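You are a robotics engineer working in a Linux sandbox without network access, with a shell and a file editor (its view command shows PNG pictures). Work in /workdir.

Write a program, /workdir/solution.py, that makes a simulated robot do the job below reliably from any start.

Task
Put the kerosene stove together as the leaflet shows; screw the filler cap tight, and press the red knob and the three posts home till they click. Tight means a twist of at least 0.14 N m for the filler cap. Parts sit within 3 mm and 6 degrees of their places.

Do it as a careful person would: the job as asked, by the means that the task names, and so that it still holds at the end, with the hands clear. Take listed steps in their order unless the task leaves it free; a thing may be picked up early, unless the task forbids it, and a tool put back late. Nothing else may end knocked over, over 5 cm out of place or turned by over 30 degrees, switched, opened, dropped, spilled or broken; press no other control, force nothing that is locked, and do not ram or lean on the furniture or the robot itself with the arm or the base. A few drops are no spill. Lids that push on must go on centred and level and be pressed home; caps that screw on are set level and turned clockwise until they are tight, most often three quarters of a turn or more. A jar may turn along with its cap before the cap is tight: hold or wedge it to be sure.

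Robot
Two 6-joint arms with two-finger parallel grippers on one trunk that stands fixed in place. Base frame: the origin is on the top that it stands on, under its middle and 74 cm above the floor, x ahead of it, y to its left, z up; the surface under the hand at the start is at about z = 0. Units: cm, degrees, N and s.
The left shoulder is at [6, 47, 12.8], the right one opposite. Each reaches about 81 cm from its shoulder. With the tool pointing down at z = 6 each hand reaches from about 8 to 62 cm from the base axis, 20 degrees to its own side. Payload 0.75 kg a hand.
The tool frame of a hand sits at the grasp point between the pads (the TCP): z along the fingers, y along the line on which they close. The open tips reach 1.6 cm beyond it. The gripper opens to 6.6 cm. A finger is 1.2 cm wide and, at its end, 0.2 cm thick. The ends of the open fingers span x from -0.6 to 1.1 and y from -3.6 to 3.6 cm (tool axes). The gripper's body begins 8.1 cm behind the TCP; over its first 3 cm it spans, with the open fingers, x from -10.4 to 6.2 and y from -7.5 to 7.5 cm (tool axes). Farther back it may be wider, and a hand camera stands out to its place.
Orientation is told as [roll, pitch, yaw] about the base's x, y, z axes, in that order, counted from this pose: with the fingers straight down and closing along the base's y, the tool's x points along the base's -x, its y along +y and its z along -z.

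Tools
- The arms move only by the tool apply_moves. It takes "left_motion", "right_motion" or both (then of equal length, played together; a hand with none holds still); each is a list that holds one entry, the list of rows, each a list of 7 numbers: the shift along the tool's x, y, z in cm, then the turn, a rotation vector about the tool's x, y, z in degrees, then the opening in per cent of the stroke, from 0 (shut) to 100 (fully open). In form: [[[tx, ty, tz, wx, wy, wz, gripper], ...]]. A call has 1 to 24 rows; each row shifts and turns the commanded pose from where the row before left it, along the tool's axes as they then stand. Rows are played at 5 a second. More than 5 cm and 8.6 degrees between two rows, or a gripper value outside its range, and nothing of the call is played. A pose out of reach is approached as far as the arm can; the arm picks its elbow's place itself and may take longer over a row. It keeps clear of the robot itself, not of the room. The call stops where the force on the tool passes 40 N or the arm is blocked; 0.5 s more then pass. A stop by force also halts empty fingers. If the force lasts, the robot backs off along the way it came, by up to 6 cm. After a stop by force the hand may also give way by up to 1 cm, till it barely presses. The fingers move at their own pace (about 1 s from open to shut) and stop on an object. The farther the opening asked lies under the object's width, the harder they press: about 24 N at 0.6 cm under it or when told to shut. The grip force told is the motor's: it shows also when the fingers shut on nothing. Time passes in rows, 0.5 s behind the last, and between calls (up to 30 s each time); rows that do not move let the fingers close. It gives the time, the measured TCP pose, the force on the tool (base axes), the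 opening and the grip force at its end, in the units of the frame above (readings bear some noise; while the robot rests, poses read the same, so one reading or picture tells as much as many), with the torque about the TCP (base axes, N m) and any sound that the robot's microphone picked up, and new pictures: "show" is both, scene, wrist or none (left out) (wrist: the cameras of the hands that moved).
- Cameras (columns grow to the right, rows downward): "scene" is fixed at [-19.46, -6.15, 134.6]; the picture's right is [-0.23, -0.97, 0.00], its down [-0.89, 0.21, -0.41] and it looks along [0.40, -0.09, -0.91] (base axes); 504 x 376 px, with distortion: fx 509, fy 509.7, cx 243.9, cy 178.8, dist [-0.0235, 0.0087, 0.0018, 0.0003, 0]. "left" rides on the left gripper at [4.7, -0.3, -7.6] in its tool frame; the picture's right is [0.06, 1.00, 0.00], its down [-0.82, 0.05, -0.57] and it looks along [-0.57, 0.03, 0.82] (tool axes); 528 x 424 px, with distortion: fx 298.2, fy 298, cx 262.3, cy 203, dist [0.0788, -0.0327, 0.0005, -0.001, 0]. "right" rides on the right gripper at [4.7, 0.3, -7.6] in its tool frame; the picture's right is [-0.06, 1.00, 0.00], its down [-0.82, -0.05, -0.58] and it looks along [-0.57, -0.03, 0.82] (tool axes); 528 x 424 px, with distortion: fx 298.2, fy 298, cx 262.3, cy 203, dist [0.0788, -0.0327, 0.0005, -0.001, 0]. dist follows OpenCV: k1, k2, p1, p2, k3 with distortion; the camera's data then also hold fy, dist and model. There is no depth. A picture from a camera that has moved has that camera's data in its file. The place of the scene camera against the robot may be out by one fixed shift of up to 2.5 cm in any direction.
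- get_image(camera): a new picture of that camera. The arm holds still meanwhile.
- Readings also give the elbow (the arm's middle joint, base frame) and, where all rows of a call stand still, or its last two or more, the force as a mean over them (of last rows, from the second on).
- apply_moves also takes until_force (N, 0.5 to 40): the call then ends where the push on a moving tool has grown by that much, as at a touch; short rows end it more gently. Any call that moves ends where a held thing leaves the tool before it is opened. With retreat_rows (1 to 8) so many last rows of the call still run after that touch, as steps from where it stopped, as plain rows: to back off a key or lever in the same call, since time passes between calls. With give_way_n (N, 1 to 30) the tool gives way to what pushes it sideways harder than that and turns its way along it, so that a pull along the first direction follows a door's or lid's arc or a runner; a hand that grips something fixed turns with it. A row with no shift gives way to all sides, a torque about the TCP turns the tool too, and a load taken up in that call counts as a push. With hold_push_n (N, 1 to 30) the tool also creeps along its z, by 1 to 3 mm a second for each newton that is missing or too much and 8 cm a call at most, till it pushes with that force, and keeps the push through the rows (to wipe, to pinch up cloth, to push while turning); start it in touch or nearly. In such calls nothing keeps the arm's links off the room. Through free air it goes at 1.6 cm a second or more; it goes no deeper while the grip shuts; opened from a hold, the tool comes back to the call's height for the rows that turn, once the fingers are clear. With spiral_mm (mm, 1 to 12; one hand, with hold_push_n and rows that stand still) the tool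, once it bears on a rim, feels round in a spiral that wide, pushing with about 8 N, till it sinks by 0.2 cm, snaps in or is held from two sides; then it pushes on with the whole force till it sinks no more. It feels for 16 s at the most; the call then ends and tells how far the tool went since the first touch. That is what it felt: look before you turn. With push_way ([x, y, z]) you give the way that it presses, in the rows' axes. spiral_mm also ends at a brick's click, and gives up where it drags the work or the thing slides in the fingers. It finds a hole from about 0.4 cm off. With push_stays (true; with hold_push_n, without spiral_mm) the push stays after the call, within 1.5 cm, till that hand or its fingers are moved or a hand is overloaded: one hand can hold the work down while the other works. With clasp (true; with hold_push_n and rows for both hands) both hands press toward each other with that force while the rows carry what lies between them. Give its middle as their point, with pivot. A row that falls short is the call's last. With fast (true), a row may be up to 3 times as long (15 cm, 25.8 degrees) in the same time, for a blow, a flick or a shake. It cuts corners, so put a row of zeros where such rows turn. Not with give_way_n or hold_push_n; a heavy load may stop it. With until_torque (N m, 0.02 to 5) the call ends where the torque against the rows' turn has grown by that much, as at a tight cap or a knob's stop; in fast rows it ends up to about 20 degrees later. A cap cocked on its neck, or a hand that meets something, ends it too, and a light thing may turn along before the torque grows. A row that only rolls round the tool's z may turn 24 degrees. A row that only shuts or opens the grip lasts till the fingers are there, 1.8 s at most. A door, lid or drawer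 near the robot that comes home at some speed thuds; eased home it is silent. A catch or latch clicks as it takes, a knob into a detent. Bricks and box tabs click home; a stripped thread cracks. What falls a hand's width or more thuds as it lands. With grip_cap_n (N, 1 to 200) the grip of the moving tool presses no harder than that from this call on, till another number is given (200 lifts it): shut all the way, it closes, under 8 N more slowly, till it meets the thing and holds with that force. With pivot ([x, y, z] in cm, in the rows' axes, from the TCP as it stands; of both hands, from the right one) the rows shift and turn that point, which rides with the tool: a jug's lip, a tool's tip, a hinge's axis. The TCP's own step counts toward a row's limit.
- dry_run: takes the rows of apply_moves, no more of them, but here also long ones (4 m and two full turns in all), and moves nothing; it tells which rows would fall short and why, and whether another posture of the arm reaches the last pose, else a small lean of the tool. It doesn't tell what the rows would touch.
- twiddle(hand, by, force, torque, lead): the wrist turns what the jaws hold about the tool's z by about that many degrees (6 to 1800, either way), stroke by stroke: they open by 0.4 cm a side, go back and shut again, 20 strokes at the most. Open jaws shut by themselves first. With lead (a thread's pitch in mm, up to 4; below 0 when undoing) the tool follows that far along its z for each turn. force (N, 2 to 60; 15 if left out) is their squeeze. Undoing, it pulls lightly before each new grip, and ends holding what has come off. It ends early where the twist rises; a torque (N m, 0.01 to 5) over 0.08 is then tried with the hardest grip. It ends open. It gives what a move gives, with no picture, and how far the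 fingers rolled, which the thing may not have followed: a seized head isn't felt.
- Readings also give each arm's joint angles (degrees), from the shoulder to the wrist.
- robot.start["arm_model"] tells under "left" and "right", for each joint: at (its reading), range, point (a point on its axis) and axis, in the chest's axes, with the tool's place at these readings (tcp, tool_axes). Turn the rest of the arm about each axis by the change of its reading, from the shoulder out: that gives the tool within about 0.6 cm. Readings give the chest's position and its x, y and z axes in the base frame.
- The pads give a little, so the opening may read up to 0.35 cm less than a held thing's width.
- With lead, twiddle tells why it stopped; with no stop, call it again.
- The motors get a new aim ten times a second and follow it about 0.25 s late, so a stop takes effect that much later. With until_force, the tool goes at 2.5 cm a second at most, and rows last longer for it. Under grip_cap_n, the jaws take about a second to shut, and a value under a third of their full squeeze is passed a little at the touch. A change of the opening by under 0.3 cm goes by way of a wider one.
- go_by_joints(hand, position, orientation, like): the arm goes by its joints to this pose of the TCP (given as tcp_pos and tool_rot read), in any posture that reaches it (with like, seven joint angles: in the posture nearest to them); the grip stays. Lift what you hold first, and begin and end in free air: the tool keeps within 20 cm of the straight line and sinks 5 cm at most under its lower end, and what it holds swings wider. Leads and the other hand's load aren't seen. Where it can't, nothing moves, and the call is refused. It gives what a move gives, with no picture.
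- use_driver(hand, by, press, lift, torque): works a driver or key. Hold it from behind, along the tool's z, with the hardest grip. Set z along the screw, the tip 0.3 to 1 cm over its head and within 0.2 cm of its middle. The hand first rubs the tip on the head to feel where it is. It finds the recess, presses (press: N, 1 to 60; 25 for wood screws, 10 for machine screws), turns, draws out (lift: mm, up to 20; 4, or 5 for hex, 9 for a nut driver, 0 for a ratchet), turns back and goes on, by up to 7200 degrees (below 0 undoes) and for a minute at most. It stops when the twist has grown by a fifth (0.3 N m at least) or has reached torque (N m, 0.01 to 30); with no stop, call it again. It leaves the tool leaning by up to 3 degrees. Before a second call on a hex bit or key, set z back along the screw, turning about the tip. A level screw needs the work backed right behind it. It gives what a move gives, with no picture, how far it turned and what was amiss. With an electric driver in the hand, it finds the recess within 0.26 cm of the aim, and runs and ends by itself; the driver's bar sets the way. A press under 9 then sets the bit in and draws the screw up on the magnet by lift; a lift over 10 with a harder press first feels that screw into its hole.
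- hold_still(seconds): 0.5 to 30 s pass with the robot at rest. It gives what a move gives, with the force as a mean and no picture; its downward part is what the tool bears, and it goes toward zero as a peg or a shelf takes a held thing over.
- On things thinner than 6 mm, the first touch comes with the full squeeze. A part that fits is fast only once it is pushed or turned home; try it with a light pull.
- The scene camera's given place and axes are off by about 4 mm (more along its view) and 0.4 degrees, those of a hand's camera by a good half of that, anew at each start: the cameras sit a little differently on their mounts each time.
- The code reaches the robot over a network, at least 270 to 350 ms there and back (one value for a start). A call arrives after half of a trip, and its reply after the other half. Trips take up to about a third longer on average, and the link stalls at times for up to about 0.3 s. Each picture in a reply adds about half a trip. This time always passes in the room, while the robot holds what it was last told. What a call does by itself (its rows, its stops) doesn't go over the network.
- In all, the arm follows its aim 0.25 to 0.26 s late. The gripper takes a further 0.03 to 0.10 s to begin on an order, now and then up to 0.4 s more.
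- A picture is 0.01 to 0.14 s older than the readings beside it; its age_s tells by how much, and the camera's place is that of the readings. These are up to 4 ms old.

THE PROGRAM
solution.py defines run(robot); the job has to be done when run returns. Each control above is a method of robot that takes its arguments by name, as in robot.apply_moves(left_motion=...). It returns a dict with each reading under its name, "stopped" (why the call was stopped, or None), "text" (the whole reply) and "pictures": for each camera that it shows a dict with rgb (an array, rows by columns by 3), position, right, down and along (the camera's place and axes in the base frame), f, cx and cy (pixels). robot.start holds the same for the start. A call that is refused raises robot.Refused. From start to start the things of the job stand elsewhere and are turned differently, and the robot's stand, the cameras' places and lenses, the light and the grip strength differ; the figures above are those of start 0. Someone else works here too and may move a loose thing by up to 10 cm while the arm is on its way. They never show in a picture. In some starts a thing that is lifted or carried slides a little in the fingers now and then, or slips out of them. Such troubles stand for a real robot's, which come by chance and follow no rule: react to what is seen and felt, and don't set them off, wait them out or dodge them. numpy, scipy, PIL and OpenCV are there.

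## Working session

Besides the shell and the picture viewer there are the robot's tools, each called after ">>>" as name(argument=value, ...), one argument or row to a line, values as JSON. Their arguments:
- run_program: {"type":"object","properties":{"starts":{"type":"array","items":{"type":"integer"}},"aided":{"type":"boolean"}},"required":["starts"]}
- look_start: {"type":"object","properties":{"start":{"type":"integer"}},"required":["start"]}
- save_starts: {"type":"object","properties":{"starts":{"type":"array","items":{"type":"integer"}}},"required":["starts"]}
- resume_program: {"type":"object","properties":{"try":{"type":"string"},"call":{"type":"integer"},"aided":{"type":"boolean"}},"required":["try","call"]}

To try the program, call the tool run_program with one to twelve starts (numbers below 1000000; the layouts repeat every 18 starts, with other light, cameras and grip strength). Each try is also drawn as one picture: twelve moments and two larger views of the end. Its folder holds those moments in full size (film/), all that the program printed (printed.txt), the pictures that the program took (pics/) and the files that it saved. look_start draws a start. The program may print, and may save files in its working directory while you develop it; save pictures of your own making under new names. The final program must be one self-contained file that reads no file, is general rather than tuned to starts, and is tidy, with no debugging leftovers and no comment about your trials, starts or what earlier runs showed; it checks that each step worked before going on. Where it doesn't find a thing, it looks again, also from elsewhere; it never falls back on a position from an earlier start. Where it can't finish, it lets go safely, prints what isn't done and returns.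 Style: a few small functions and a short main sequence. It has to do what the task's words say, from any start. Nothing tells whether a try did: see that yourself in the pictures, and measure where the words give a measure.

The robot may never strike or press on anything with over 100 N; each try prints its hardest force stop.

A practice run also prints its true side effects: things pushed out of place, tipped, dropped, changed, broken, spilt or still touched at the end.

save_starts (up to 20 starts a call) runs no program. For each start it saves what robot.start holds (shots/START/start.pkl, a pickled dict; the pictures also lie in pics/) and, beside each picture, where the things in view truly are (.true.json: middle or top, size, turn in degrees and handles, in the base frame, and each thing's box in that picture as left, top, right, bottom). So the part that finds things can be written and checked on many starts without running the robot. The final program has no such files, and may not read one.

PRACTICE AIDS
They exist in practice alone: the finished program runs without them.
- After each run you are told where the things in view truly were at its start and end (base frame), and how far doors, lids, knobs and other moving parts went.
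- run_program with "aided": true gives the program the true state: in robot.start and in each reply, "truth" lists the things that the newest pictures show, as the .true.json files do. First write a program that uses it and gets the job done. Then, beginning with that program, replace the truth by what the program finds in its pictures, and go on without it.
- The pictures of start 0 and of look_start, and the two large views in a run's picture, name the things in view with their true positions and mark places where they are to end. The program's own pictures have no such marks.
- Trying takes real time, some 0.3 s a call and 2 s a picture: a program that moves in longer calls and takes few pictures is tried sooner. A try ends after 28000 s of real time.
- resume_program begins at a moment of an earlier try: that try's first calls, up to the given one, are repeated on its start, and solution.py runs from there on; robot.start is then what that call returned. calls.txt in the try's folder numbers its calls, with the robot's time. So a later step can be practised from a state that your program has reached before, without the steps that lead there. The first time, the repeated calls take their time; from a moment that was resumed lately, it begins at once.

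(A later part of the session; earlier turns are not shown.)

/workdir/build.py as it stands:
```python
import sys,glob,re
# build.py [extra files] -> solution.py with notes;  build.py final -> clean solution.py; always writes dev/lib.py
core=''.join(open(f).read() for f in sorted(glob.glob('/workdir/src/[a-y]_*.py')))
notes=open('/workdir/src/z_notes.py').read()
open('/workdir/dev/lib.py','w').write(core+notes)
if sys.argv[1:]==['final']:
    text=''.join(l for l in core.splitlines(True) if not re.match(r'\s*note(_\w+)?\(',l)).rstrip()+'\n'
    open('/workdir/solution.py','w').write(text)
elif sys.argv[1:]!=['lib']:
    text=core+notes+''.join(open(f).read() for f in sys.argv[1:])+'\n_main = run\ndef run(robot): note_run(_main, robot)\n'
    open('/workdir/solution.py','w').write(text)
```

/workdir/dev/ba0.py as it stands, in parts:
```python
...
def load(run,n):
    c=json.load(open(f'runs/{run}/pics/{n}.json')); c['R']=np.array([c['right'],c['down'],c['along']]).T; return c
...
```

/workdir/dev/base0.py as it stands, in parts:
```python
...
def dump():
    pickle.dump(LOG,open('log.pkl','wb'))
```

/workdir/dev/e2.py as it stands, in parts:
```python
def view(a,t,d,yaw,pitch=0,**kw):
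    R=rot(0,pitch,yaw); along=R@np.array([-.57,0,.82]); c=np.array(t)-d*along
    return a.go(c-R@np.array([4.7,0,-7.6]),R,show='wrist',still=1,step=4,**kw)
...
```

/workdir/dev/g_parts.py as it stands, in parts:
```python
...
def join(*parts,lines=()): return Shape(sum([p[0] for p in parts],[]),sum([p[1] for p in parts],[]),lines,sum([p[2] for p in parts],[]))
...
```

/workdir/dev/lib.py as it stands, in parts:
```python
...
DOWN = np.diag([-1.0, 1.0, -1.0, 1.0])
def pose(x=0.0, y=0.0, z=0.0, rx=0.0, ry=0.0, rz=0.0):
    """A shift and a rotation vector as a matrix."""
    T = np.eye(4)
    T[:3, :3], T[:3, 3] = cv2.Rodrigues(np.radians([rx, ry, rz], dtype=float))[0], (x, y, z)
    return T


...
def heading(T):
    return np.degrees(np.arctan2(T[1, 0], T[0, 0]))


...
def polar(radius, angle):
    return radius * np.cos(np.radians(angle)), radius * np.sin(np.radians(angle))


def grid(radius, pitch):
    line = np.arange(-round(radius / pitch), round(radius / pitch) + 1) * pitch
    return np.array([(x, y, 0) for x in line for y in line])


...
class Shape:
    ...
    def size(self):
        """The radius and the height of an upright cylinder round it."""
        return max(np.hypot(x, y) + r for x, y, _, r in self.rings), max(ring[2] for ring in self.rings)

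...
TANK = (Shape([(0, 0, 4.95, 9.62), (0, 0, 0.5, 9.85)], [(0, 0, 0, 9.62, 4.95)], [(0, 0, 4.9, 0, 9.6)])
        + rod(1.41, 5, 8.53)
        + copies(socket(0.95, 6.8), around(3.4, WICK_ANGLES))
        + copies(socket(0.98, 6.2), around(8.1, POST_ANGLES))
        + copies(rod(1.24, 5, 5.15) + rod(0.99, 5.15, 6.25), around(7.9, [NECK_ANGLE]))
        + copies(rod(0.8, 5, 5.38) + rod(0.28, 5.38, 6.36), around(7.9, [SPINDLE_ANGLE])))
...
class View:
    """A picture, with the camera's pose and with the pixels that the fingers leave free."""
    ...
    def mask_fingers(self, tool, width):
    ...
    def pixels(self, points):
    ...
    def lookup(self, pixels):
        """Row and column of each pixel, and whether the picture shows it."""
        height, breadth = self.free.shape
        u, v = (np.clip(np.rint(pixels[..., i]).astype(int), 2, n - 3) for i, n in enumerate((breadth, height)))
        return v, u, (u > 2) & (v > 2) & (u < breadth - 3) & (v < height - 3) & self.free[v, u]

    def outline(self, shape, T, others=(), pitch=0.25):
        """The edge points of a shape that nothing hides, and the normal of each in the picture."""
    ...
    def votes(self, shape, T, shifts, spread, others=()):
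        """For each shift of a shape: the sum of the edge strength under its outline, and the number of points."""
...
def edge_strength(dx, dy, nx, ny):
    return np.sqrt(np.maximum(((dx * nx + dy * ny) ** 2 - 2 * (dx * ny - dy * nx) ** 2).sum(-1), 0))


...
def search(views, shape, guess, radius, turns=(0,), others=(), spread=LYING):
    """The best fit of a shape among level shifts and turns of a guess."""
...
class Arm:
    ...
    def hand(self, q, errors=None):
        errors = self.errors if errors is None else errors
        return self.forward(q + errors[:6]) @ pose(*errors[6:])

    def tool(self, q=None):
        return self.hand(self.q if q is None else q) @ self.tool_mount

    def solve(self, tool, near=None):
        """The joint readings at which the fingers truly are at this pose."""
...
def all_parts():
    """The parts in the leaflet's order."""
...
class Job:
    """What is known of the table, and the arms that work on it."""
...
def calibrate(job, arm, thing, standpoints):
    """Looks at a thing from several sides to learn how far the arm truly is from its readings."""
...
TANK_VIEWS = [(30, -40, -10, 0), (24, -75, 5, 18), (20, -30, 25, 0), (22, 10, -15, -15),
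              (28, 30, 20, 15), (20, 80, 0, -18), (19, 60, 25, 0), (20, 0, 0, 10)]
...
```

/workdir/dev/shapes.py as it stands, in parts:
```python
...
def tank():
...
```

```bash
cd /workdir && grep "DRY" runs/009_start19/log.txt | cut -c1-900; grep step runs/009_start19/log.txt | python3 -c "
import sys,re,numpy as np
np.set_printoptions(precision=2,suppress=True,linewidth=250)
rows={}
for l in sys.stdin:
    m=re.search(r'step (\d) (-?\d) q \[(.*)\] lead \[(.*)\]',l); j=int(m[1]); rows.setdefault((j,int(m[2])),[]).append(np.array(m[4].split(),float))
for (j,s),r in rows.items(): r=np.array(r); print(j,s,r[:,j],' others sd',r.std(0))
"; grep -h ">>\|Trace" runs/009*/log.txt | cut -c1-200 | head
```

```text
[35 69] DRY {'stopped': None, 'text': 'every row is in reach', 'every row is in reach': '', 'truth': [{'name': 'stove tank', 'centre': [33.0, -28.0, 4.3], 'size': [19.7, 19.7, 8.6], 'yaw': -90.0, 'tilt': 0, 'foot_top_z': [0.0, 8.6]}, {'name': 'wick tube', 'centre': [15.7, 1.5, 3.1], 'size': [1.2, 1.2, 5.1], 'yaw': 115.0, 'tilt': 0, 'foot_top_z': [0.5, 5.6]}, {'name': 'wick tube', 'centre': [17.8, -3.1, 3.1], 'size': [1.2, 1.2, 5.1], 'yaw': 115.0, 'tilt': 0, 'foot_top_z': [0.5, 5.6]}, {'name': 'wick tube', 'centre': [19.9, -7.6, 3.1], 'size': [1.2, 1.2, 5.1], 'yaw': 115.0, 'tilt': 0, 'foot_top_z': [0.5, 5.6]}, {'name': 'wick tube', 'centre': [22.0, -12.2, 3.1], 'size': [1.2, 1.2, 5.1], 'yaw': 115.0, 'tilt': 0, 'foot_top_z': [0.5, 5.6]}, {'name': 'wick tube', 'centre': [21.9, -1.2, 3.1], 'size': [1.2, 1.2, 5.1], 'yaw': 115.0, 'tilt': 0, 'foot_top_z': [0.5, 5.6]}, {'name': 'wick tube', 'cen
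[36 69] DRY {'stopped': None, 'text': 'right hand would fall short: row 1, 2 (row 1: joint 5 at its end (1 is at the shoulder); short by 40.8 cm and 0.0 degrees; another posture of the arm reaches the last pose)', 'right hand would fall short': 'row 1, 2 (row 1: joint 5 at its end (1 is at the shoulder); short by 40.8 cm and 0.0 degrees; another posture of the arm reaches the last pose)', 'truth': [{'name': 'stove tank', 'centre': [33.0, -28.0, 4.3], 'size': [19.7, 19.7, 8.6], 'yaw': -90.0, 'tilt': 0, 'foot_top_z': [0.0, 8.6]}, {'name': 'wick tube', 'centre': [15.7, 1.5, 3.1], 'size': [1.2, 1.2, 5.1], 'yaw': 115.0, 'tilt': 0, 'foot_top_z': [0.5, 5.6]}, {'name': 'wick tube', 'centre': [17.8, -3.1, 3.1], 'size': [1.2, 1.2, 5.1], 'yaw': 115.0, 'tilt': 0, 'foot_top_z': [0.5, 5.6]}, {'name': 'wick tube', 'centre': [19.9, -7.6, 3.1], 'size': [1.2, 1.2, 5.1], 'yaw': 115.0, 'tilt': 0, 'foot_top_
[37 69] DRY {'stopped': None, 'text': "right hand would fall short: row 1, 2 (row 1: the arm would meet the robot's body; short by 8.7 cm and 0.0 degrees; another posture of the arm reaches the last pose)", 'right hand would fall short': "row 1, 2 (row 1: the arm would meet the robot's body; short by 8.7 cm and 0.0 degrees; another posture of the arm reaches the last pose)", 'truth': [{'name': 'stove tank', 'centre': [33.0, -28.0, 4.3], 'size': [19.7, 19.7, 8.6], 'yaw': -90.0, 'tilt': 0, 'foot_top_z': [0.0, 8.6]}, {'name': 'wick tube', 'centre': [15.7, 1.5, 3.1], 'size': [1.2, 1.2, 5.1], 'yaw': 115.0, 'tilt': 0, 'foot_top_z': [0.5, 5.6]}, {'name': 'wick tube', 'centre': [17.8, -3.1, 3.1], 'size': [1.2, 1.2, 5.1], 'yaw': 115.0, 'tilt': 0, 'foot_top_z': [0.5, 5.6]}, {'name': 'wick tube', 'centre': [19.9, -7.6, 3.1], 'size': [1.2, 1.2, 5.1], 'yaw': 115.0, 'tilt': 0, 'foot_top_z': [0.5, 5.6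]
4 1 [0.33 0.27 0.43 0.11 0.34 0.57 0.43 0.62 0.53 0.43 0.5  0.32 0.55 0.63]  others sd [0.09 0.07 0.05 0.07 0.14 0.14]
4 -1 [ 0.33  0.26  0.01  0.11 -0.14 -0.13 -0.17 -0.17 -0.21 -0.26 -0.16 -0.08 -0.02 -0.03]  others sd [0.02 0.03 0.04 0.07 0.17 0.03]
1 1 [-0.82 -1.03 -0.86 -1.05 -0.84 -0.92 -0.95 -0.81 -0.9  -1.04 -0.6  -0.81 -0.79 -0.7 ]  others sd [0.03 0.12 0.02 0.08 0.11 0.05]
1 -1 [-0.51 -0.14  0.11  0.29  0.05  0.29  0.    0.19  0.25  0.03  0.22 -0.01  0.23  0.29]  others sd [0.03 0.21 0.06 0.04 0.09 0.05]
2 1 [-0.7  -0.49 -0.53 -0.56 -0.31 -0.55 -0.64 -0.62 -0.44 -0.7  -0.66 -0.66 -0.6  -0.59]  others sd [0.03 0.1  0.1  0.02 0.09 0.05]
2 -1 [-0.91 -1.14 -1.41 -1.36 -1.32 -1.54 -1.6  -1.49 -1.49 -1.37 -1.39 -1.46 -1.63 -1.54]  others sd [0.03 0.02 0.18 0.11 0.09 0.08]
0 1 [0.23 0.5  0.47 0.45 0.57 0.59 0.61 0.53 0.32 0.53 0.6  0.45 0.67 0.29]  others sd [0.12 0.02 0.07 0.07 0.08 0.06]
0 -1 [ 0.03 -0.24 -0.31 -0.25 -0.31 -0.18 -0.12 -0.33 -0.44 -0.31 -0.16 -0.02 -0.09 -0.13]  others sd [0.13 0.03 0.04 0.07 0.07 0.07]
[35 69]   >> dry_run every row is in reach
[36 69]   >> dry_run right hand would fall short: row 1, 2 (row 1: joint 5 at its end (1 is at the shoulder); short by 40.8 cm and 0.0 degrees; another posture of the arm reaches the last pose)
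[37 69]   >> dry_run right hand would fall short: row 1, 2 (row 1: the arm would meet the robot's body; short by 8.7 cm and 0.0 degrees; another posture of the arm reaches the last pose)
```

```bash
cd /workdir && python3 - <<'E'
import pickle,numpy as np,cv2
o=pickle.load(open('runs/009_start19/survey.pkl','rb'))
ims=[v['picture']['rgb'][::-1,::-1,::-1] for v in o['views']][:11]
sc=o['scene']; print(sc.keys()); ims.append(cv2.resize(sc['pictures']['scene']['rgb'][...,::-1],(528,424)))
cv2.imwrite('v/a.png',np.vstack([np.hstack(ims[i:i+3]) for i in range(0,12,3)]))
E
```

```text
dict_keys(['stopped', 'text', 'taken', 'truth', 'pictures'])
```

View /workdir/v/a.png

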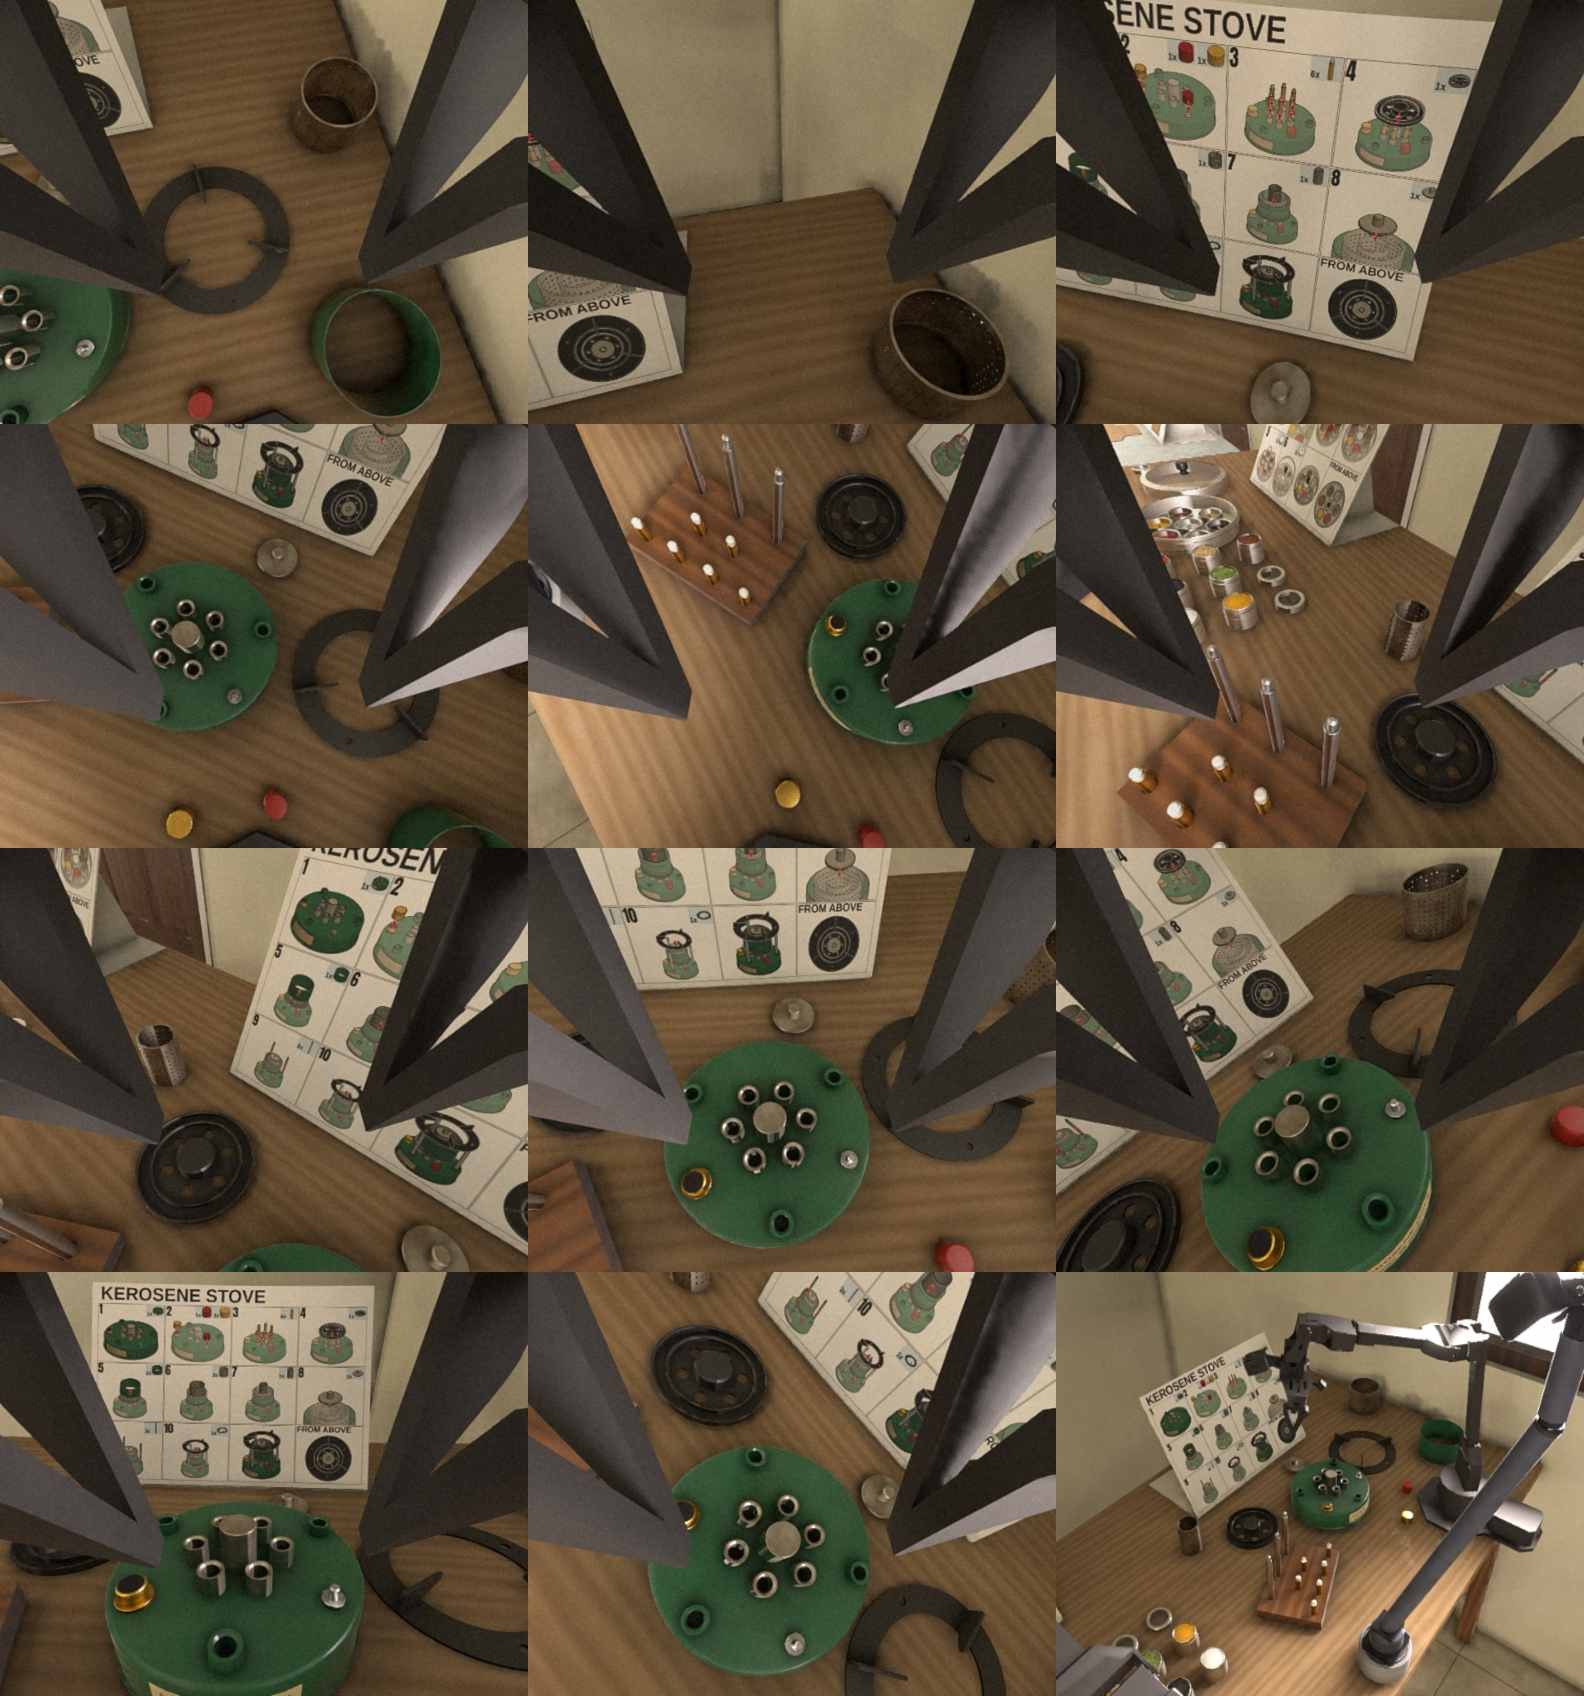

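```bash
cd /workdir
cat > src/g_find.py <<'E'
# ---------------------------------------------------------------- finding things

def peaks(views, shape, z=0.0, taken=(), count=6):
    """The places on the table where the views show most of a shape's outline, away from the taken circles."""
    places, scores = [], []
    for x, y in product(range(16, 60, 14), range(-70, 35, 14)):
        T, shifts = pose(x, y, z), grid(7, 0.5)
        seeing = [view for view in views if view.lookup(view.pixels(T[:3, 3] + grid(7, 7)))[2].any()]
        if seeing:
            strength, number = sum(view.votes(shape, T, shifts, 2) for view in seeing)
            places.append(T[:3, 3] + shifts)
            scores.append(strength / number)
    places, scores, found = np.vstack(places), np.hstack(scores), []
    for centre, radius in taken:
        scores[norm(places[:, :2] - centre[:2], axis=1) < radius] = 0
    for _ in range(count):
        found.append(places[np.argmax(scores)])
        scores[norm(places - found[-1], axis=1) < 2] = 0
    return found


E
cat > dev/t4.py <<'E'
import sys,pickle,time; sys.path.insert(0,'/workdir/dev')
import lib
from lib import *
lib.note=lambda *a:None; lib.note_view=lambda *a:None
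NAMES={'stove tank':'tank','burner plate':'plate','heat shield':'shield','flame spreader':'spreader','pot ring':'ring','wick knob':'knob','filler cap':'cap','drilled holder':'rack'}
def load(seed,run='009'):
    o=pickle.load(open(f'/workdir/runs/{run}_start{seed}/survey.pkl','rb'))
    class R: start=o['start']
    job=Job(R); arm=job.right; views=[]; truth={}
    for v in o['views']:
        w=View(v['picture']); w.q=v['q']; w.pose=arm.hand(w.q)@arm.camera_mount; w.mask_fingers(arm.tool(w.q),v['width']); views.append(w)
        for t in v['truth']: truth[NAMES.get(t['name'],t['name'])]=t
    return job,arm,views,truth
def cal(job,arm,views,truth):
    job.tank.pose=pose(*truth['tank']['centre'][:2]); it=iter(views[7:])
    def look():
        w=next(it); w.pose=arm.hand(w.q)@arm.camera_mount; return w
    arm.look=look; lib.travel=lambda *a,**k:None
    calibrate(job,arm,job.tank,TANK_VIEWS)
    for w in views: w.pose=arm.hand(w.q)@arm.camera_mount
if __name__=='__main__':
  for seed in map(int,sys.argv[1:]):
    job,arm,views,truth=load(seed); t=time.time()
    r=[]
    for w in views[:7]:
        p=peaks([w],TANK,count=1)[0]; f=search([w],TANK,pose(*p),1,range(0,360,15),spread=(1.5,1.5,1.5,4,4,4)); r.append((round(f.score,2),f.points,round(norm(f.pose[:2,3]-truth['tank']['centre'][:2]),1),round(heading(f.pose))))
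    print(seed,'tank',[tuple(map(float,x)) for x in r],round(time.time()-t,1))
    cal(job,arm,views,truth); print(' errors',arm.errors,job.tank.pose[:2,3],truth['tank']['centre'][:2])
    for p in {p.name:p for p in job.parts}.values():
        if p.name in('tube',): continue
        t=time.time(); z=.5*(p.name=='post')
        pk=peaks(views[:7]+views[7::4],p.shape,z,[(job.tank.pose[:3,3],9+p.shape.size()[0])]); t1=time.time()-t
        fs=[search(views[:7],p.shape,pose(*q),.5,range(0,p.symmetry or 1,10)) for q in pk]
        tr=truth.get(p.name,truth['steel post'])['centre'][:2]
        print('  ',p.name,f'{t1:.1f} {time.time()-t:.1f}',' | '.join(f'{f.score:.2f} {f.points} d{norm(f.pose[:2,3]-tr):.1f}' for f in fs))
E
python3 build.py lib; python3 dev/t4.py 19 20
```

```text
19 tank [(0.62, 374.0, 1.1, 1.0), (0.28, 383.0, 32.4, 75.0), (0.21, 837.0, 32.9, 60.0), (0.68, 764.0, 1.8, 1.0), (0.58, 602.0, 2.4, 1.0), (0.26, 866.0, 63.2, 177.0), (0.24, 477.0, 35.3, -15.0)] 7.1
 errors [ 0.   -0.23  0.74 -1.58  1.7   0.18 -0.21 -0.18 -0.1   0.17  0.02  0.33] [ 32.18 -28.45] [33.0, -28.0]
   knob 0.4 0.6 0.39 65 d36.0 | 0.46 65 d36.0 | 0.29 65 d39.4 | 0.38 65 d28.6 | 0.41 261 d42.3 | 0.36 65 d37.5
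   cap 0.4 0.6 0.39 68 d35.9 | 0.38 68 d36.2 | 0.38 68 d29.5 | 0.30 69 d39.5 | 0.36 68 d37.3 | 0.30 68 d36.5
   plate 3.6 5.8 0.47 2362 d0.9 | 0.22 671 d39.3 | 0.22 666 d40.1 | 0.29 2233 d1.1 | 0.28 1312 d64.0 | 0.29 2443 d1.0
   shield 1.3 1.6 0.51 307 d1.1 | 0.25 235 d96.4 | 0.29 238 d94.0 | 0.28 234 d97.7 | 0.25 239 d93.2 | 0.27 239 d92.1
   wide sleeve 1.4 1.7 0.53 740 d1.2 | 0.31 329 d105.2 | 0.30 329 d105.6 | 0.25 329 d95.8 | 0.19 329 d103.1 | 0.24 329 d90.3
   narrow sleeve 0.9 1.1 0.31 201 d36.8 | 0.29 577 d34.6 | 0.32 200 d30.2 | 0.30 201 d35.4 | 0.34 201 d29.6 | 0.39 200 d24.6
   spreader 0.9 1.2 0.42 152 d54.0 | 0.37 146 d62.8 | 0.36 146 d63.1 | 0.33 606 d10.4 | 0.21 148 d60.5 | 0.29 147 d64.1
   post 0.9 1.2 0.30 132 d27.1 | 0.30 132 d34.7 | 0.46 352 d0.5 | 0.32 105 d34.6 | 0.23 132 d32.9 | 0.24 132 d29.9
   ring 3.4 5.1 0.44 1063 d1.1 | 0.22 455 d77.7 | 0.24 497 d76.6 | 0.22 494 d79.3 | 0.22 497 d85.3 | 0.19 469 d82.2
20 tank [(0.57, 226.0, 3.3, -3.0), (0.27, 479.0, 40.0, -91.0), (0.23, 450.0, 40.3, 60.0), (0.48, 621.0, 2.2, -2.0), (0.54, 688.0, 0.7, -3.0), (0.23, 788.0, 56.1, 166.0), (0.24, 383.0, 31.5, 134.0)] 7.3
 errors [ 0.    0.24  0.18 -2.47  1.65 -1.65  0.26  0.21  0.02  0.04 -0.23 -3.35] [ 31.83 -24.21] [32.2, -23.6]
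   knob 0.4 0.6 0.41 196 d35.5 | 0.36 65 d78.9 | 0.31 65 d71.1 | 0.30 65 d80.3 | 0.30 65 d73.0 | 0.26 66 d77.7
   cap 0.4 0.6 0.45 202 d46.4 | 0.40 68 d72.3 | 0.38 68 d64.5 | 0.29 68 d73.2 | 0.32 68 d66.0 | 0.29 68 d73.1
   plate 3.4 5.2 0.49 1975 d0.6 | 0.20 673 d38.7 | 0.29 1870 d1.3 | 0.22 668 d38.0 | 0.18 666 d39.8 | 0.28 1924 d1.4
   shield 1.2 1.5 0.28 229 d96.0 | 0.52 322 d0.8 | 0.24 231 d94.4 | 0.25 231 d95.1 | 0.07 25 d80.4 | 0.21 232 d94.3
   wide sleeve 1.5 1.8 0.62 739 d1.3 | 0.26 329 d96.6 | 0.27 329 d99.3 | 0.30 218 d98.5 | 0.23 329 d95.1 | 0.30 329 d98.4
   narrow sleeve 0.9 1.2 0.49 272 d0.5 | 0.28 688 d52.9 | 0.35 113 d24.1 | 0.31 200 d18.9 | 0.26 200 d20.0 | 0.26 200 d24.7
   spreader 0.7 1.0 0.42 451 d32.4 | 0.32 148 d46.3 | 0.57 526 d0.9 | 0.28 146 d55.0 | 0.32 147 d47.8 | 0.32 146 d54.0
   post 0.8 1.0 0.00 0 d30.6 | 0.00 0 d32.6 | 0.00 0 d28.6 | 0.27 131 d35.5 | 0.20 132 d39.7 | 0.25 132 d44.4
   ring 3.0 4.6 0.50 1052 d0.9 | 0.21 498 d79.3 | 0.20 497 d77.6 | 0.17 469 d79.0 | 0.23 497 d78.5 | 0.20 498 d77.7
```

```bash
cd /workdir && cat > dev/t5.py <<'E'
from t4 import *
job,arm,views,truth=load(19)
def lookout(arm, radius, azimuth, height, lean):
    return pose(*arm.points[0, :2], rz=azimuth) @ pose(radius, 0, height, ry=-lean) @ DOWN
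P=np.array([(x,y,2) for x in range(58,8,-3) for y in range(26,-76,-3)],float)
def cover(L):
    c=0
    for l in L:
        q=arm.solve(lookout(arm,*l)); w=views[0]; w.pose=arm.hand(q)@arm.camera_mount
        c=c+w.lookup(w.pixels(P))[2]; print(l,q.round(), 'tcp',arm.tool(q)[:3,3])
    for r in c.reshape(17,-1): print(' '.join(map(str,r)))
cover([(26,a,30,-22) for a in (-20,0,20,40,60,80)]+[(44,a,26,-6) for a in (75,60,45,20,-10)])
cover([(28,a,31,-20) for a in (-20,5,30,52,72)]+[(45,a,25,-4) for a in (68,50,25,-10)])
E
cd dev; python3 t5.py
```

```text
(26, -20, 30, -22) [-20.  -3.  83.  -0. 122.  -0.] tcp [ 30.42 -55.88  30.  ]
(26, 0, 30, -22) [ -0.  -3.  83.  -0. 122.  -0.] tcp [ 31.99 -46.99  30.  ]
(26, 20, 30, -22) [ 20.  -3.  83.  -0. 122.  -0.] tcp [ 30.42 -38.1   30.  ]
(26, 40, 30, -22) [ 40.  -3.  83.  -0. 122.  -0.] tcp [ 25.91 -30.28  30.  ]
(26, 60, 30, -22) [ 60.  -3.  83.  -0. 122.  -0.] tcp [ 18.99 -24.47  30.  ]
(26, 80, 30, -22) [ 80.  -3.  83.  -0. 122.  -0.] tcp [ 10.5  -21.39  30.  ]
(44, 75, 26, -6) [ 75.  23.  52.  -0. 111.  -0.] tcp [17.38 -4.49 26.  ]
(44, 60, 26, -6) [ 60.  23.  52.  -0. 111.  -0.] tcp [27.99 -8.88 26.  ]
(44, 45, 26, -6) [ 45.  23.  52.  -0. 111.  -0.] tcp [ 37.1  -15.88  26.  ]
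(44, 20, 26, -6) [ 20.  23.  52.  -0. 111.  -0.] tcp [ 47.34 -31.94  26.  ]
(44, -10, 26, -6) [-10.  23.  52.  -0. 111.  -0.] tcp [ 49.32 -54.63  26.  ]
2 2 2 2 2 2 2 2 1 2 3 4 4 3 4 3 3 3 5 6 4 4 2 2 4 5 4 4 3 3 3 3 1 1
2 2 2 2 2 2 2 2 1 2 4 4 4 3 4 3 3 4 5 6 5 4 4 4 5 5 4 4 3 3 3 2 1 1
3 2 2 2 2 2 2 2 2 3 3 4 4 3 4 3 3 4 4 5 5 4 4 4 5 5 4 4 3 3 3 1 2 2
3 3 2 2 2 2 2 2 4 4 3 3 4 4 4 3 5 4 4 5 5 4 4 4 5 4 4 4 3 3 3 2 2 2
2 3 3 2 2 3 3 4 4 4 5 4 4 6 6 5 5 4 4 5 5 3 4 4 5 4 4 3 3 3 3 2 2 2
2 2 2 2 2 4 3 4 4 4 5 5 5 5 6 5 5 5 4 4 4 4 3 3 2 2 3 3 3 3 2 3 2 2
2 2 2 2 3 3 5 5 4 4 5 5 5 6 5 6 5 5 5 3 3 3 3 3 3 3 3 3 2 2 2 2 2 2
2 2 2 2 2 5 4 4 4 3 5 5 5 6 6 4 4 3 4 4 4 5 3 3 4 4 3 3 4 2 2 2 1 1
2 2 2 2 3 4 4 4 4 4 5 5 5 5 5 5 2 3 4 4 4 6 5 4 5 5 3 4 4 2 2 2 1 1
2 2 2 2 4 4 4 4 3 4 6 6 5 5 4 3 3 3 5 4 5 6 6 5 5 5 4 4 4 3 2 3 1 1
2 2 2 2 4 4 4 4 5 5 5 6 6 6 3 3 3 3 6 6 6 6 6 5 5 4 4 4 3 3 3 3 1 1
1 1 1 3 4 4 5 5 5 5 5 5 5 5 3 3 3 3 4 5 6 6 5 5 5 4 4 3 3 3 3 2 1 1
1 1 2 3 3 3 3 4 4 5 5 5 4 3 3 4 4 5 5 5 5 5 5 5 4 4 3 3 3 3 2 2 2 2
1 1 2 3 3 3 3 3 4 5 5 4 4 3 3 3 4 5 5 5 5 5 4 3 3 3 2 2 2 2 2 2 2 2
1 2 2 3 3 3 3 4 4 4 4 4 3 2 3 3 4 4 4 4 4 4 3 0 0 0 1 1 1 1 1 1 1 2
1 1 1 2 2 2 3 4 3 4 4 3 2 2 4 4 4 4 4 3 3 3 0 0 0 0 0 0 0 1 1 1 1 1
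1 1 1 2 2 3 2 3 3 3 2 2 2 2 2 4 3 3 3 3 2 0 0 0 0 0 0 0 0 0 0 1 1 1
(28, -20, 31, -20) [-20.  -0.  77.  -0. 123.  -0.] tcp [ 32.3  -56.57  31.  ]
(28, 5, 31, -20) [  5.  -0.  77.  -0. 123.  -0.] tcp [ 33.88 -44.55  31.  ]
(28, 30, 31, -20) [ 30.  -0.  77.  -0. 123.  -0.] tcp [ 30.24 -32.99  31.  ]
(28, 52, 31, -20) [ 52.  -0.  77.  -0. 123.  -0.] tcp [ 23.23 -24.93  31.  ]
(28, 72, 31, -20) [ 72.  -0.  77.  -0. 123.  -0.] tcp [ 14.64 -20.36  31.  ]
(45, 68, 25, -4) [ 68.  23.  53.  -0. 107.  -0.] tcp [22.85 -5.27 25.  ]
(45, 50, 25, -4) [ 50.  23.  53.  -0. 107.  -0.] tcp [ 34.92 -12.52  25.  ]
(45, 25, 25, -4) [ 25.  23.  53.  -0. 107.  -0.] tcp [ 46.77 -27.97  25.  ]
(45, -10, 25, -4) [-10.  23.  53.  -0. 107.  -0.] tcp [ 50.31 -54.8   25.  ]
2 2 2 1 1 1 1 2 3 3 3 4 3 3 3 2 4 4 3 3 4 3 3 3 2 4 3 3 3 3 2 1 1 1
2 2 2 2 1 3 2 3 3 3 3 3 3 3 3 3 3 4 3 3 4 4 4 3 3 4 3 3 3 3 2 1 1 1
2 2 2 2 2 2 4 4 3 3 3 4 3 2 3 4 3 4 4 3 4 4 4 3 3 4 3 3 3 3 2 2 2 2
2 2 2 2 2 3 3 4 3 3 3 4 4 2 2 4 4 3 4 3 3 3 4 4 3 3 3 3 3 2 2 2 2 2
2 2 2 2 3 4 4 3 4 3 3 4 5 5 4 4 4 3 5 3 3 3 3 2 2 2 3 3 4 3 2 2 2 2
2 2 2 2 4 4 4 3 3 4 5 5 5 5 5 4 4 4 3 5 2 2 3 2 2 3 2 3 3 2 2 2 2 2
2 2 2 4 4 4 4 4 3 3 4 5 5 5 5 4 4 2 2 3 4 4 3 2 2 3 3 3 2 2 1 1 1 1
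1 1 2 3 4 4 4 4 4 3 3 5 5 5 5 3 2 2 4 3 4 5 5 2 2 4 4 3 2 2 1 1 2 2
1 1 2 3 3 3 3 3 4 4 4 4 4 5 5 2 2 2 4 3 4 5 5 4 4 4 4 3 2 3 3 2 2 1
1 2 3 3 3 3 3 3 3 3 4 4 4 4 3 3 3 3 5 5 5 5 5 4 4 4 3 3 3 3 3 2 1 1
2 2 3 3 3 3 3 3 3 4 4 4 4 4 3 3 3 3 4 4 5 5 5 4 4 3 3 3 3 2 2 2 1 1
1 1 2 2 3 3 3 4 4 4 4 4 4 2 2 3 3 4 4 4 4 4 4 4 3 3 3 2 2 2 2 2 2 2
1 2 2 2 2 2 3 4 4 4 4 4 3 2 2 4 4 4 4 4 4 4 3 2 3 2 2 2 2 2 2 2 2 2
1 2 2 2 2 2 2 3 3 3 3 3 3 3 3 3 3 3 3 3 3 3 1 0 0 0 0 1 1 1 1 1 1 1
0 1 1 1 1 1 1 1 2 3 2 3 2 2 2 3 3 3 3 3 3 1 0 0 0 0 0 0 0 1 1 1 1 1
1 1 1 1 1 1 1 2 2 2 2 1 2 2 2 3 3 3 3 2 2 0 0 0 0 0 0 0 0 0 0 1 1 1
1 1 1 1 1 1 1 2 2 2 2 1 1 2 3 3 3 2 2 2 0 0 0 0 0 0 0 0 0 0 0 0 0 0
```

```bash
cd /workdir && cat > dev/t6.py <<'E'
from t4 import *
import copy
def prep():
    D=[]
    for seed in range(18,27):
        job,arm,views,truth=load(seed); cal(job,arm,views,truth); D.append((seed,job.tank.pose,views,truth))
    pickle.dump(D,open('/tmp/D.pkl','wb'))
if not os.path.exists('/tmp/D.pkl'): prep()
D=pickle.load(open('/tmp/D.pkl','rb'))
K=float(sys.argv[1]); S=int(sys.argv[2]); PR=float(sys.argv[3])
def edge_maps(self, spread):
    if ('x',spread) not in self.maps:
        maps = [edge_strength(*self.slopes, *np.float32(polar(1, a))) for a in range(0, 180, 15)]
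        wide = np.array([cv2.GaussianBlur(cv2.dilate(m / (m + 0.04), np.ones((2 * spread + 1,) * 2, np.uint8)), (0, 0), 0.6 * spread) for m in maps])
        self.maps['x',spread] = wide - K*cv2.GaussianBlur(wide.mean(0),(0,0),6) if K>0 else wide+K*np.roll(wide,6,0)
    return self.maps['x',spread]
def votes(self, shape, T, shifts, spread, others=()):
    points, normals = self.outline(shape, T, others, pitch=0.5)
    direction = np.rint(np.arctan2(normals[:, 1], normals[:, 0]) * 12 / np.pi).astype(int) % 12
    v, u, shown = self.lookup(self.pixels(points + shifts[:, None]))
    return np.array([(self.edge_maps(spread)[direction, v, u] * shown).mean(1), shown.mean(1)])
View.edge_maps=edge_maps; View.votes=votes
def smap(views,shape,z):
    places, scores = [], []
    for x, y in product(range(16, 60, 14), range(-70, 35, 14)):
        T, shifts = pose(x, y, z), grid(7, 0.5)
        seeing = [view for view in views if view.lookup(view.pixels(T[:3, 3] + grid(7, 7)))[2].any()]
        if seeing:
            strength, number = sum(view.votes(shape, T, shifts, S) for view in seeing)
            places.append(T[:3, 3] + shifts); scores.append(strength / (number+PR))
    return np.vstack(places),np.hstack(scores)
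parts={p.name:p for p in all_parts()}
for seed,tank,views,truth in D:
    off=tank[:2,3]-truth['tank']['centre'][:2]; out=[]
    for n in ('knob','cap','narrow sleeve','spreader','post','shield'):
        P,s=smap(views[:7]+views[7::3],parts[n].shape,.5*(n=='post')); P=P[:,:2]-off
        tr=truth.get(n,truth['steel post'])['centre'][:2]; d=norm(P-tr,axis=1); ok=(d>2)&(norm(P-truth['tank']['centre'][:2],axis=1)>10)
        for m,r in (('knob',2),('cap',2),('plate',7),('ring',9.5),('wide sleeve',5),('shield',6.5)):
            if m!=n: ok&=norm(P-truth[m]['centre'][:2],axis=1)>r
        if n=='post': ok&=d>13
        out.append(f"{n[:4]} {s[d<1.3].max():.2f}/{s[ok].max():.2f} {P[ok][np.argmax(s[ok])].round()}")
    print(seed,' '.join(out))
E
cd dev; (python3 t6.py 1 2 1.0 > /tmp/o1; python3 t6.py -1 2 1.0 >/tmp/o2 & python3 t6.py 1 1 1.0 >/tmp/o3; wait); cat /tmp/o1; echo; cat /tmp/o2; echo; cat /tmp/o3
```

```text
Traceback (most recent call last):
  File "/workdir/dev/t6.py", line 39, in <module>
    if m!=n: ok&=norm(P-truth[m]['centre'][:2],axis=1)>r
                        ~~~~~^^^
KeyError: 'cap'
Traceback (most recent call last):
  File "/workdir/dev/t6.py", line 39, in <module>
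    if m!=n: ok&=norm(P-truth[m]['centre'][:2],axis=1)>r
                        ~~~~~^^^
KeyError: 'cap'
Traceback (most recent call last):
  File "/workdir/dev/t6.py", line 39, in <module>
    if m!=n: ok&=norm(P-truth[m]['centre'][:2],axis=1)>r
                        ~~~~~^^^
KeyError: 'cap'
```

```bash
cd /workdir/dev && sed -i 's/if m!=n: ok/if m!=n and m in truth: ok/; s/        P,s=smap/        if n!="post" and n not in truth: continue\n        P,s=smap/' t6.py; (python3 t6.py 1 2 1.0 > /tmp/o1 & python3 t6.py -1 2 1.0 >/tmp/o2; wait; python3 t6.py 1 1 1.0 >/tmp/o3); cat /tmp/o1; echo; cat /tmp/o2; echo; cat /tmp/o3
```

```text
18 narr 0.21/0.29 [ 60. -16.] spre 0.30/0.30 [ 61. -27.] post 0.21/0.24 [ 59. -33.] shie 0.45/0.30 [ 28. -54.]
19 narr 0.23/0.28 [ 58. -30.] spre 0.37/0.29 [ 58. -40.] post 0.25/0.25 [25.  5.] shie 0.33/0.21 [ 60. -40.]
20 knob 0.45/0.26 [ 60. -49.] cap 0.37/0.27 [ 60. -49.] narr 0.25/0.31 [ 59. -39.] spre 0.37/0.30 [ 59. -49.] post 0.09/0.25 [ 58. -45.] shie 0.40/0.24 [ 61. -49.]
21 narr 0.27/0.31 [ 59. -25.] spre 0.41/0.30 [ 60. -35.] post 0.16/0.24 [ 62. -40.] shie 0.38/0.22 [ 24. -56.]
22 narr 0.22/0.29 [ 58. -29.] spre 0.38/0.33 [ 59. -38.] post 0.22/0.24 [ 59. -45.] shie 0.44/0.29 [ 29. -55.]
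23 narr 0.21/0.31 [ 58. -28.] spre 0.37/0.31 [ 58. -38.] post 0.21/0.24 [ 59. -44.] shie 0.42/0.25 [ 24. -56.]
24 narr 0.26/0.33 [ 60. -39.] spre 0.38/0.33 [ 61. -49.] post 0.25/0.28 [ 59. -44.] shie 0.42/0.28 [ 22. -62.]
25 narr 0.22/0.28 [ 59. -21.] spre 0.40/0.29 [ 61. -31.] post 0.21/0.25 [ 60. -36.] shie 0.41/0.28 [ 24. -53.]
26 narr 0.25/0.28 [ 59. -28.] spre 0.35/0.27 [ 60. -38.] post 0.31/0.26 [ 60. -43.] shie 0.39/0.21 [ 25. -55.]

18 narr 0.21/0.18 [ 60. -17.] spre 0.25/0.21 [ 61. -27.] post 0.17/0.16 [20. 17.] shie 0.27/0.16 [ 28. -54.]
19 narr 0.22/0.18 [ 58. -30.] spre 0.30/0.17 [ 58. -40.] post 0.19/0.17 [25.  5.] shie 0.21/0.11 [ 60. -40.]
20 knob 0.28/0.20 [34.  7.] cap 0.26/0.19 [ 60. -49.] narr 0.22/0.18 [ 59. -39.] spre 0.32/0.23 [ 60. -49.] post 0.10/0.16 [26.  4.] shie 0.24/0.13 [ 62. -49.]
21 narr 0.24/0.21 [ 59. -25.] spre 0.35/0.20 [ 60. -35.] post 0.14/0.15 [ 59. -40.] shie 0.22/0.12 [ 24. -56.]
22 narr 0.23/0.19 [ 58. -29.] spre 0.31/0.21 [ 59. -38.] post 0.19/0.15 [25. 10.] shie 0.29/0.14 [ 29. -55.]
23 narr 0.20/0.20 [ 58. -28.] spre 0.32/0.20 [ 59. -39.] post 0.15/0.15 [28. 13.] shie 0.26/0.13 [ 24. -56.]
24 narr 0.22/0.20 [ 60. -39.] spre 0.33/0.21 [ 61. -49.] post 0.23/0.16 [ 60. -54.] shie 0.26/0.15 [ 22. -63.]
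25 narr 0.21/0.18 [ 59. -21.] spre 0.34/0.20 [ 61. -31.] post 0.16/0.17 [ 58. -36.] shie 0.26/0.14 [ 24. -53.]
26 narr 0.22/0.19 [ 59. -27.] spre 0.32/0.17 [ 60. -38.] post 0.21/0.14 [ 60. -43.] shie 0.23/0.11 [ 25. -56.]
```

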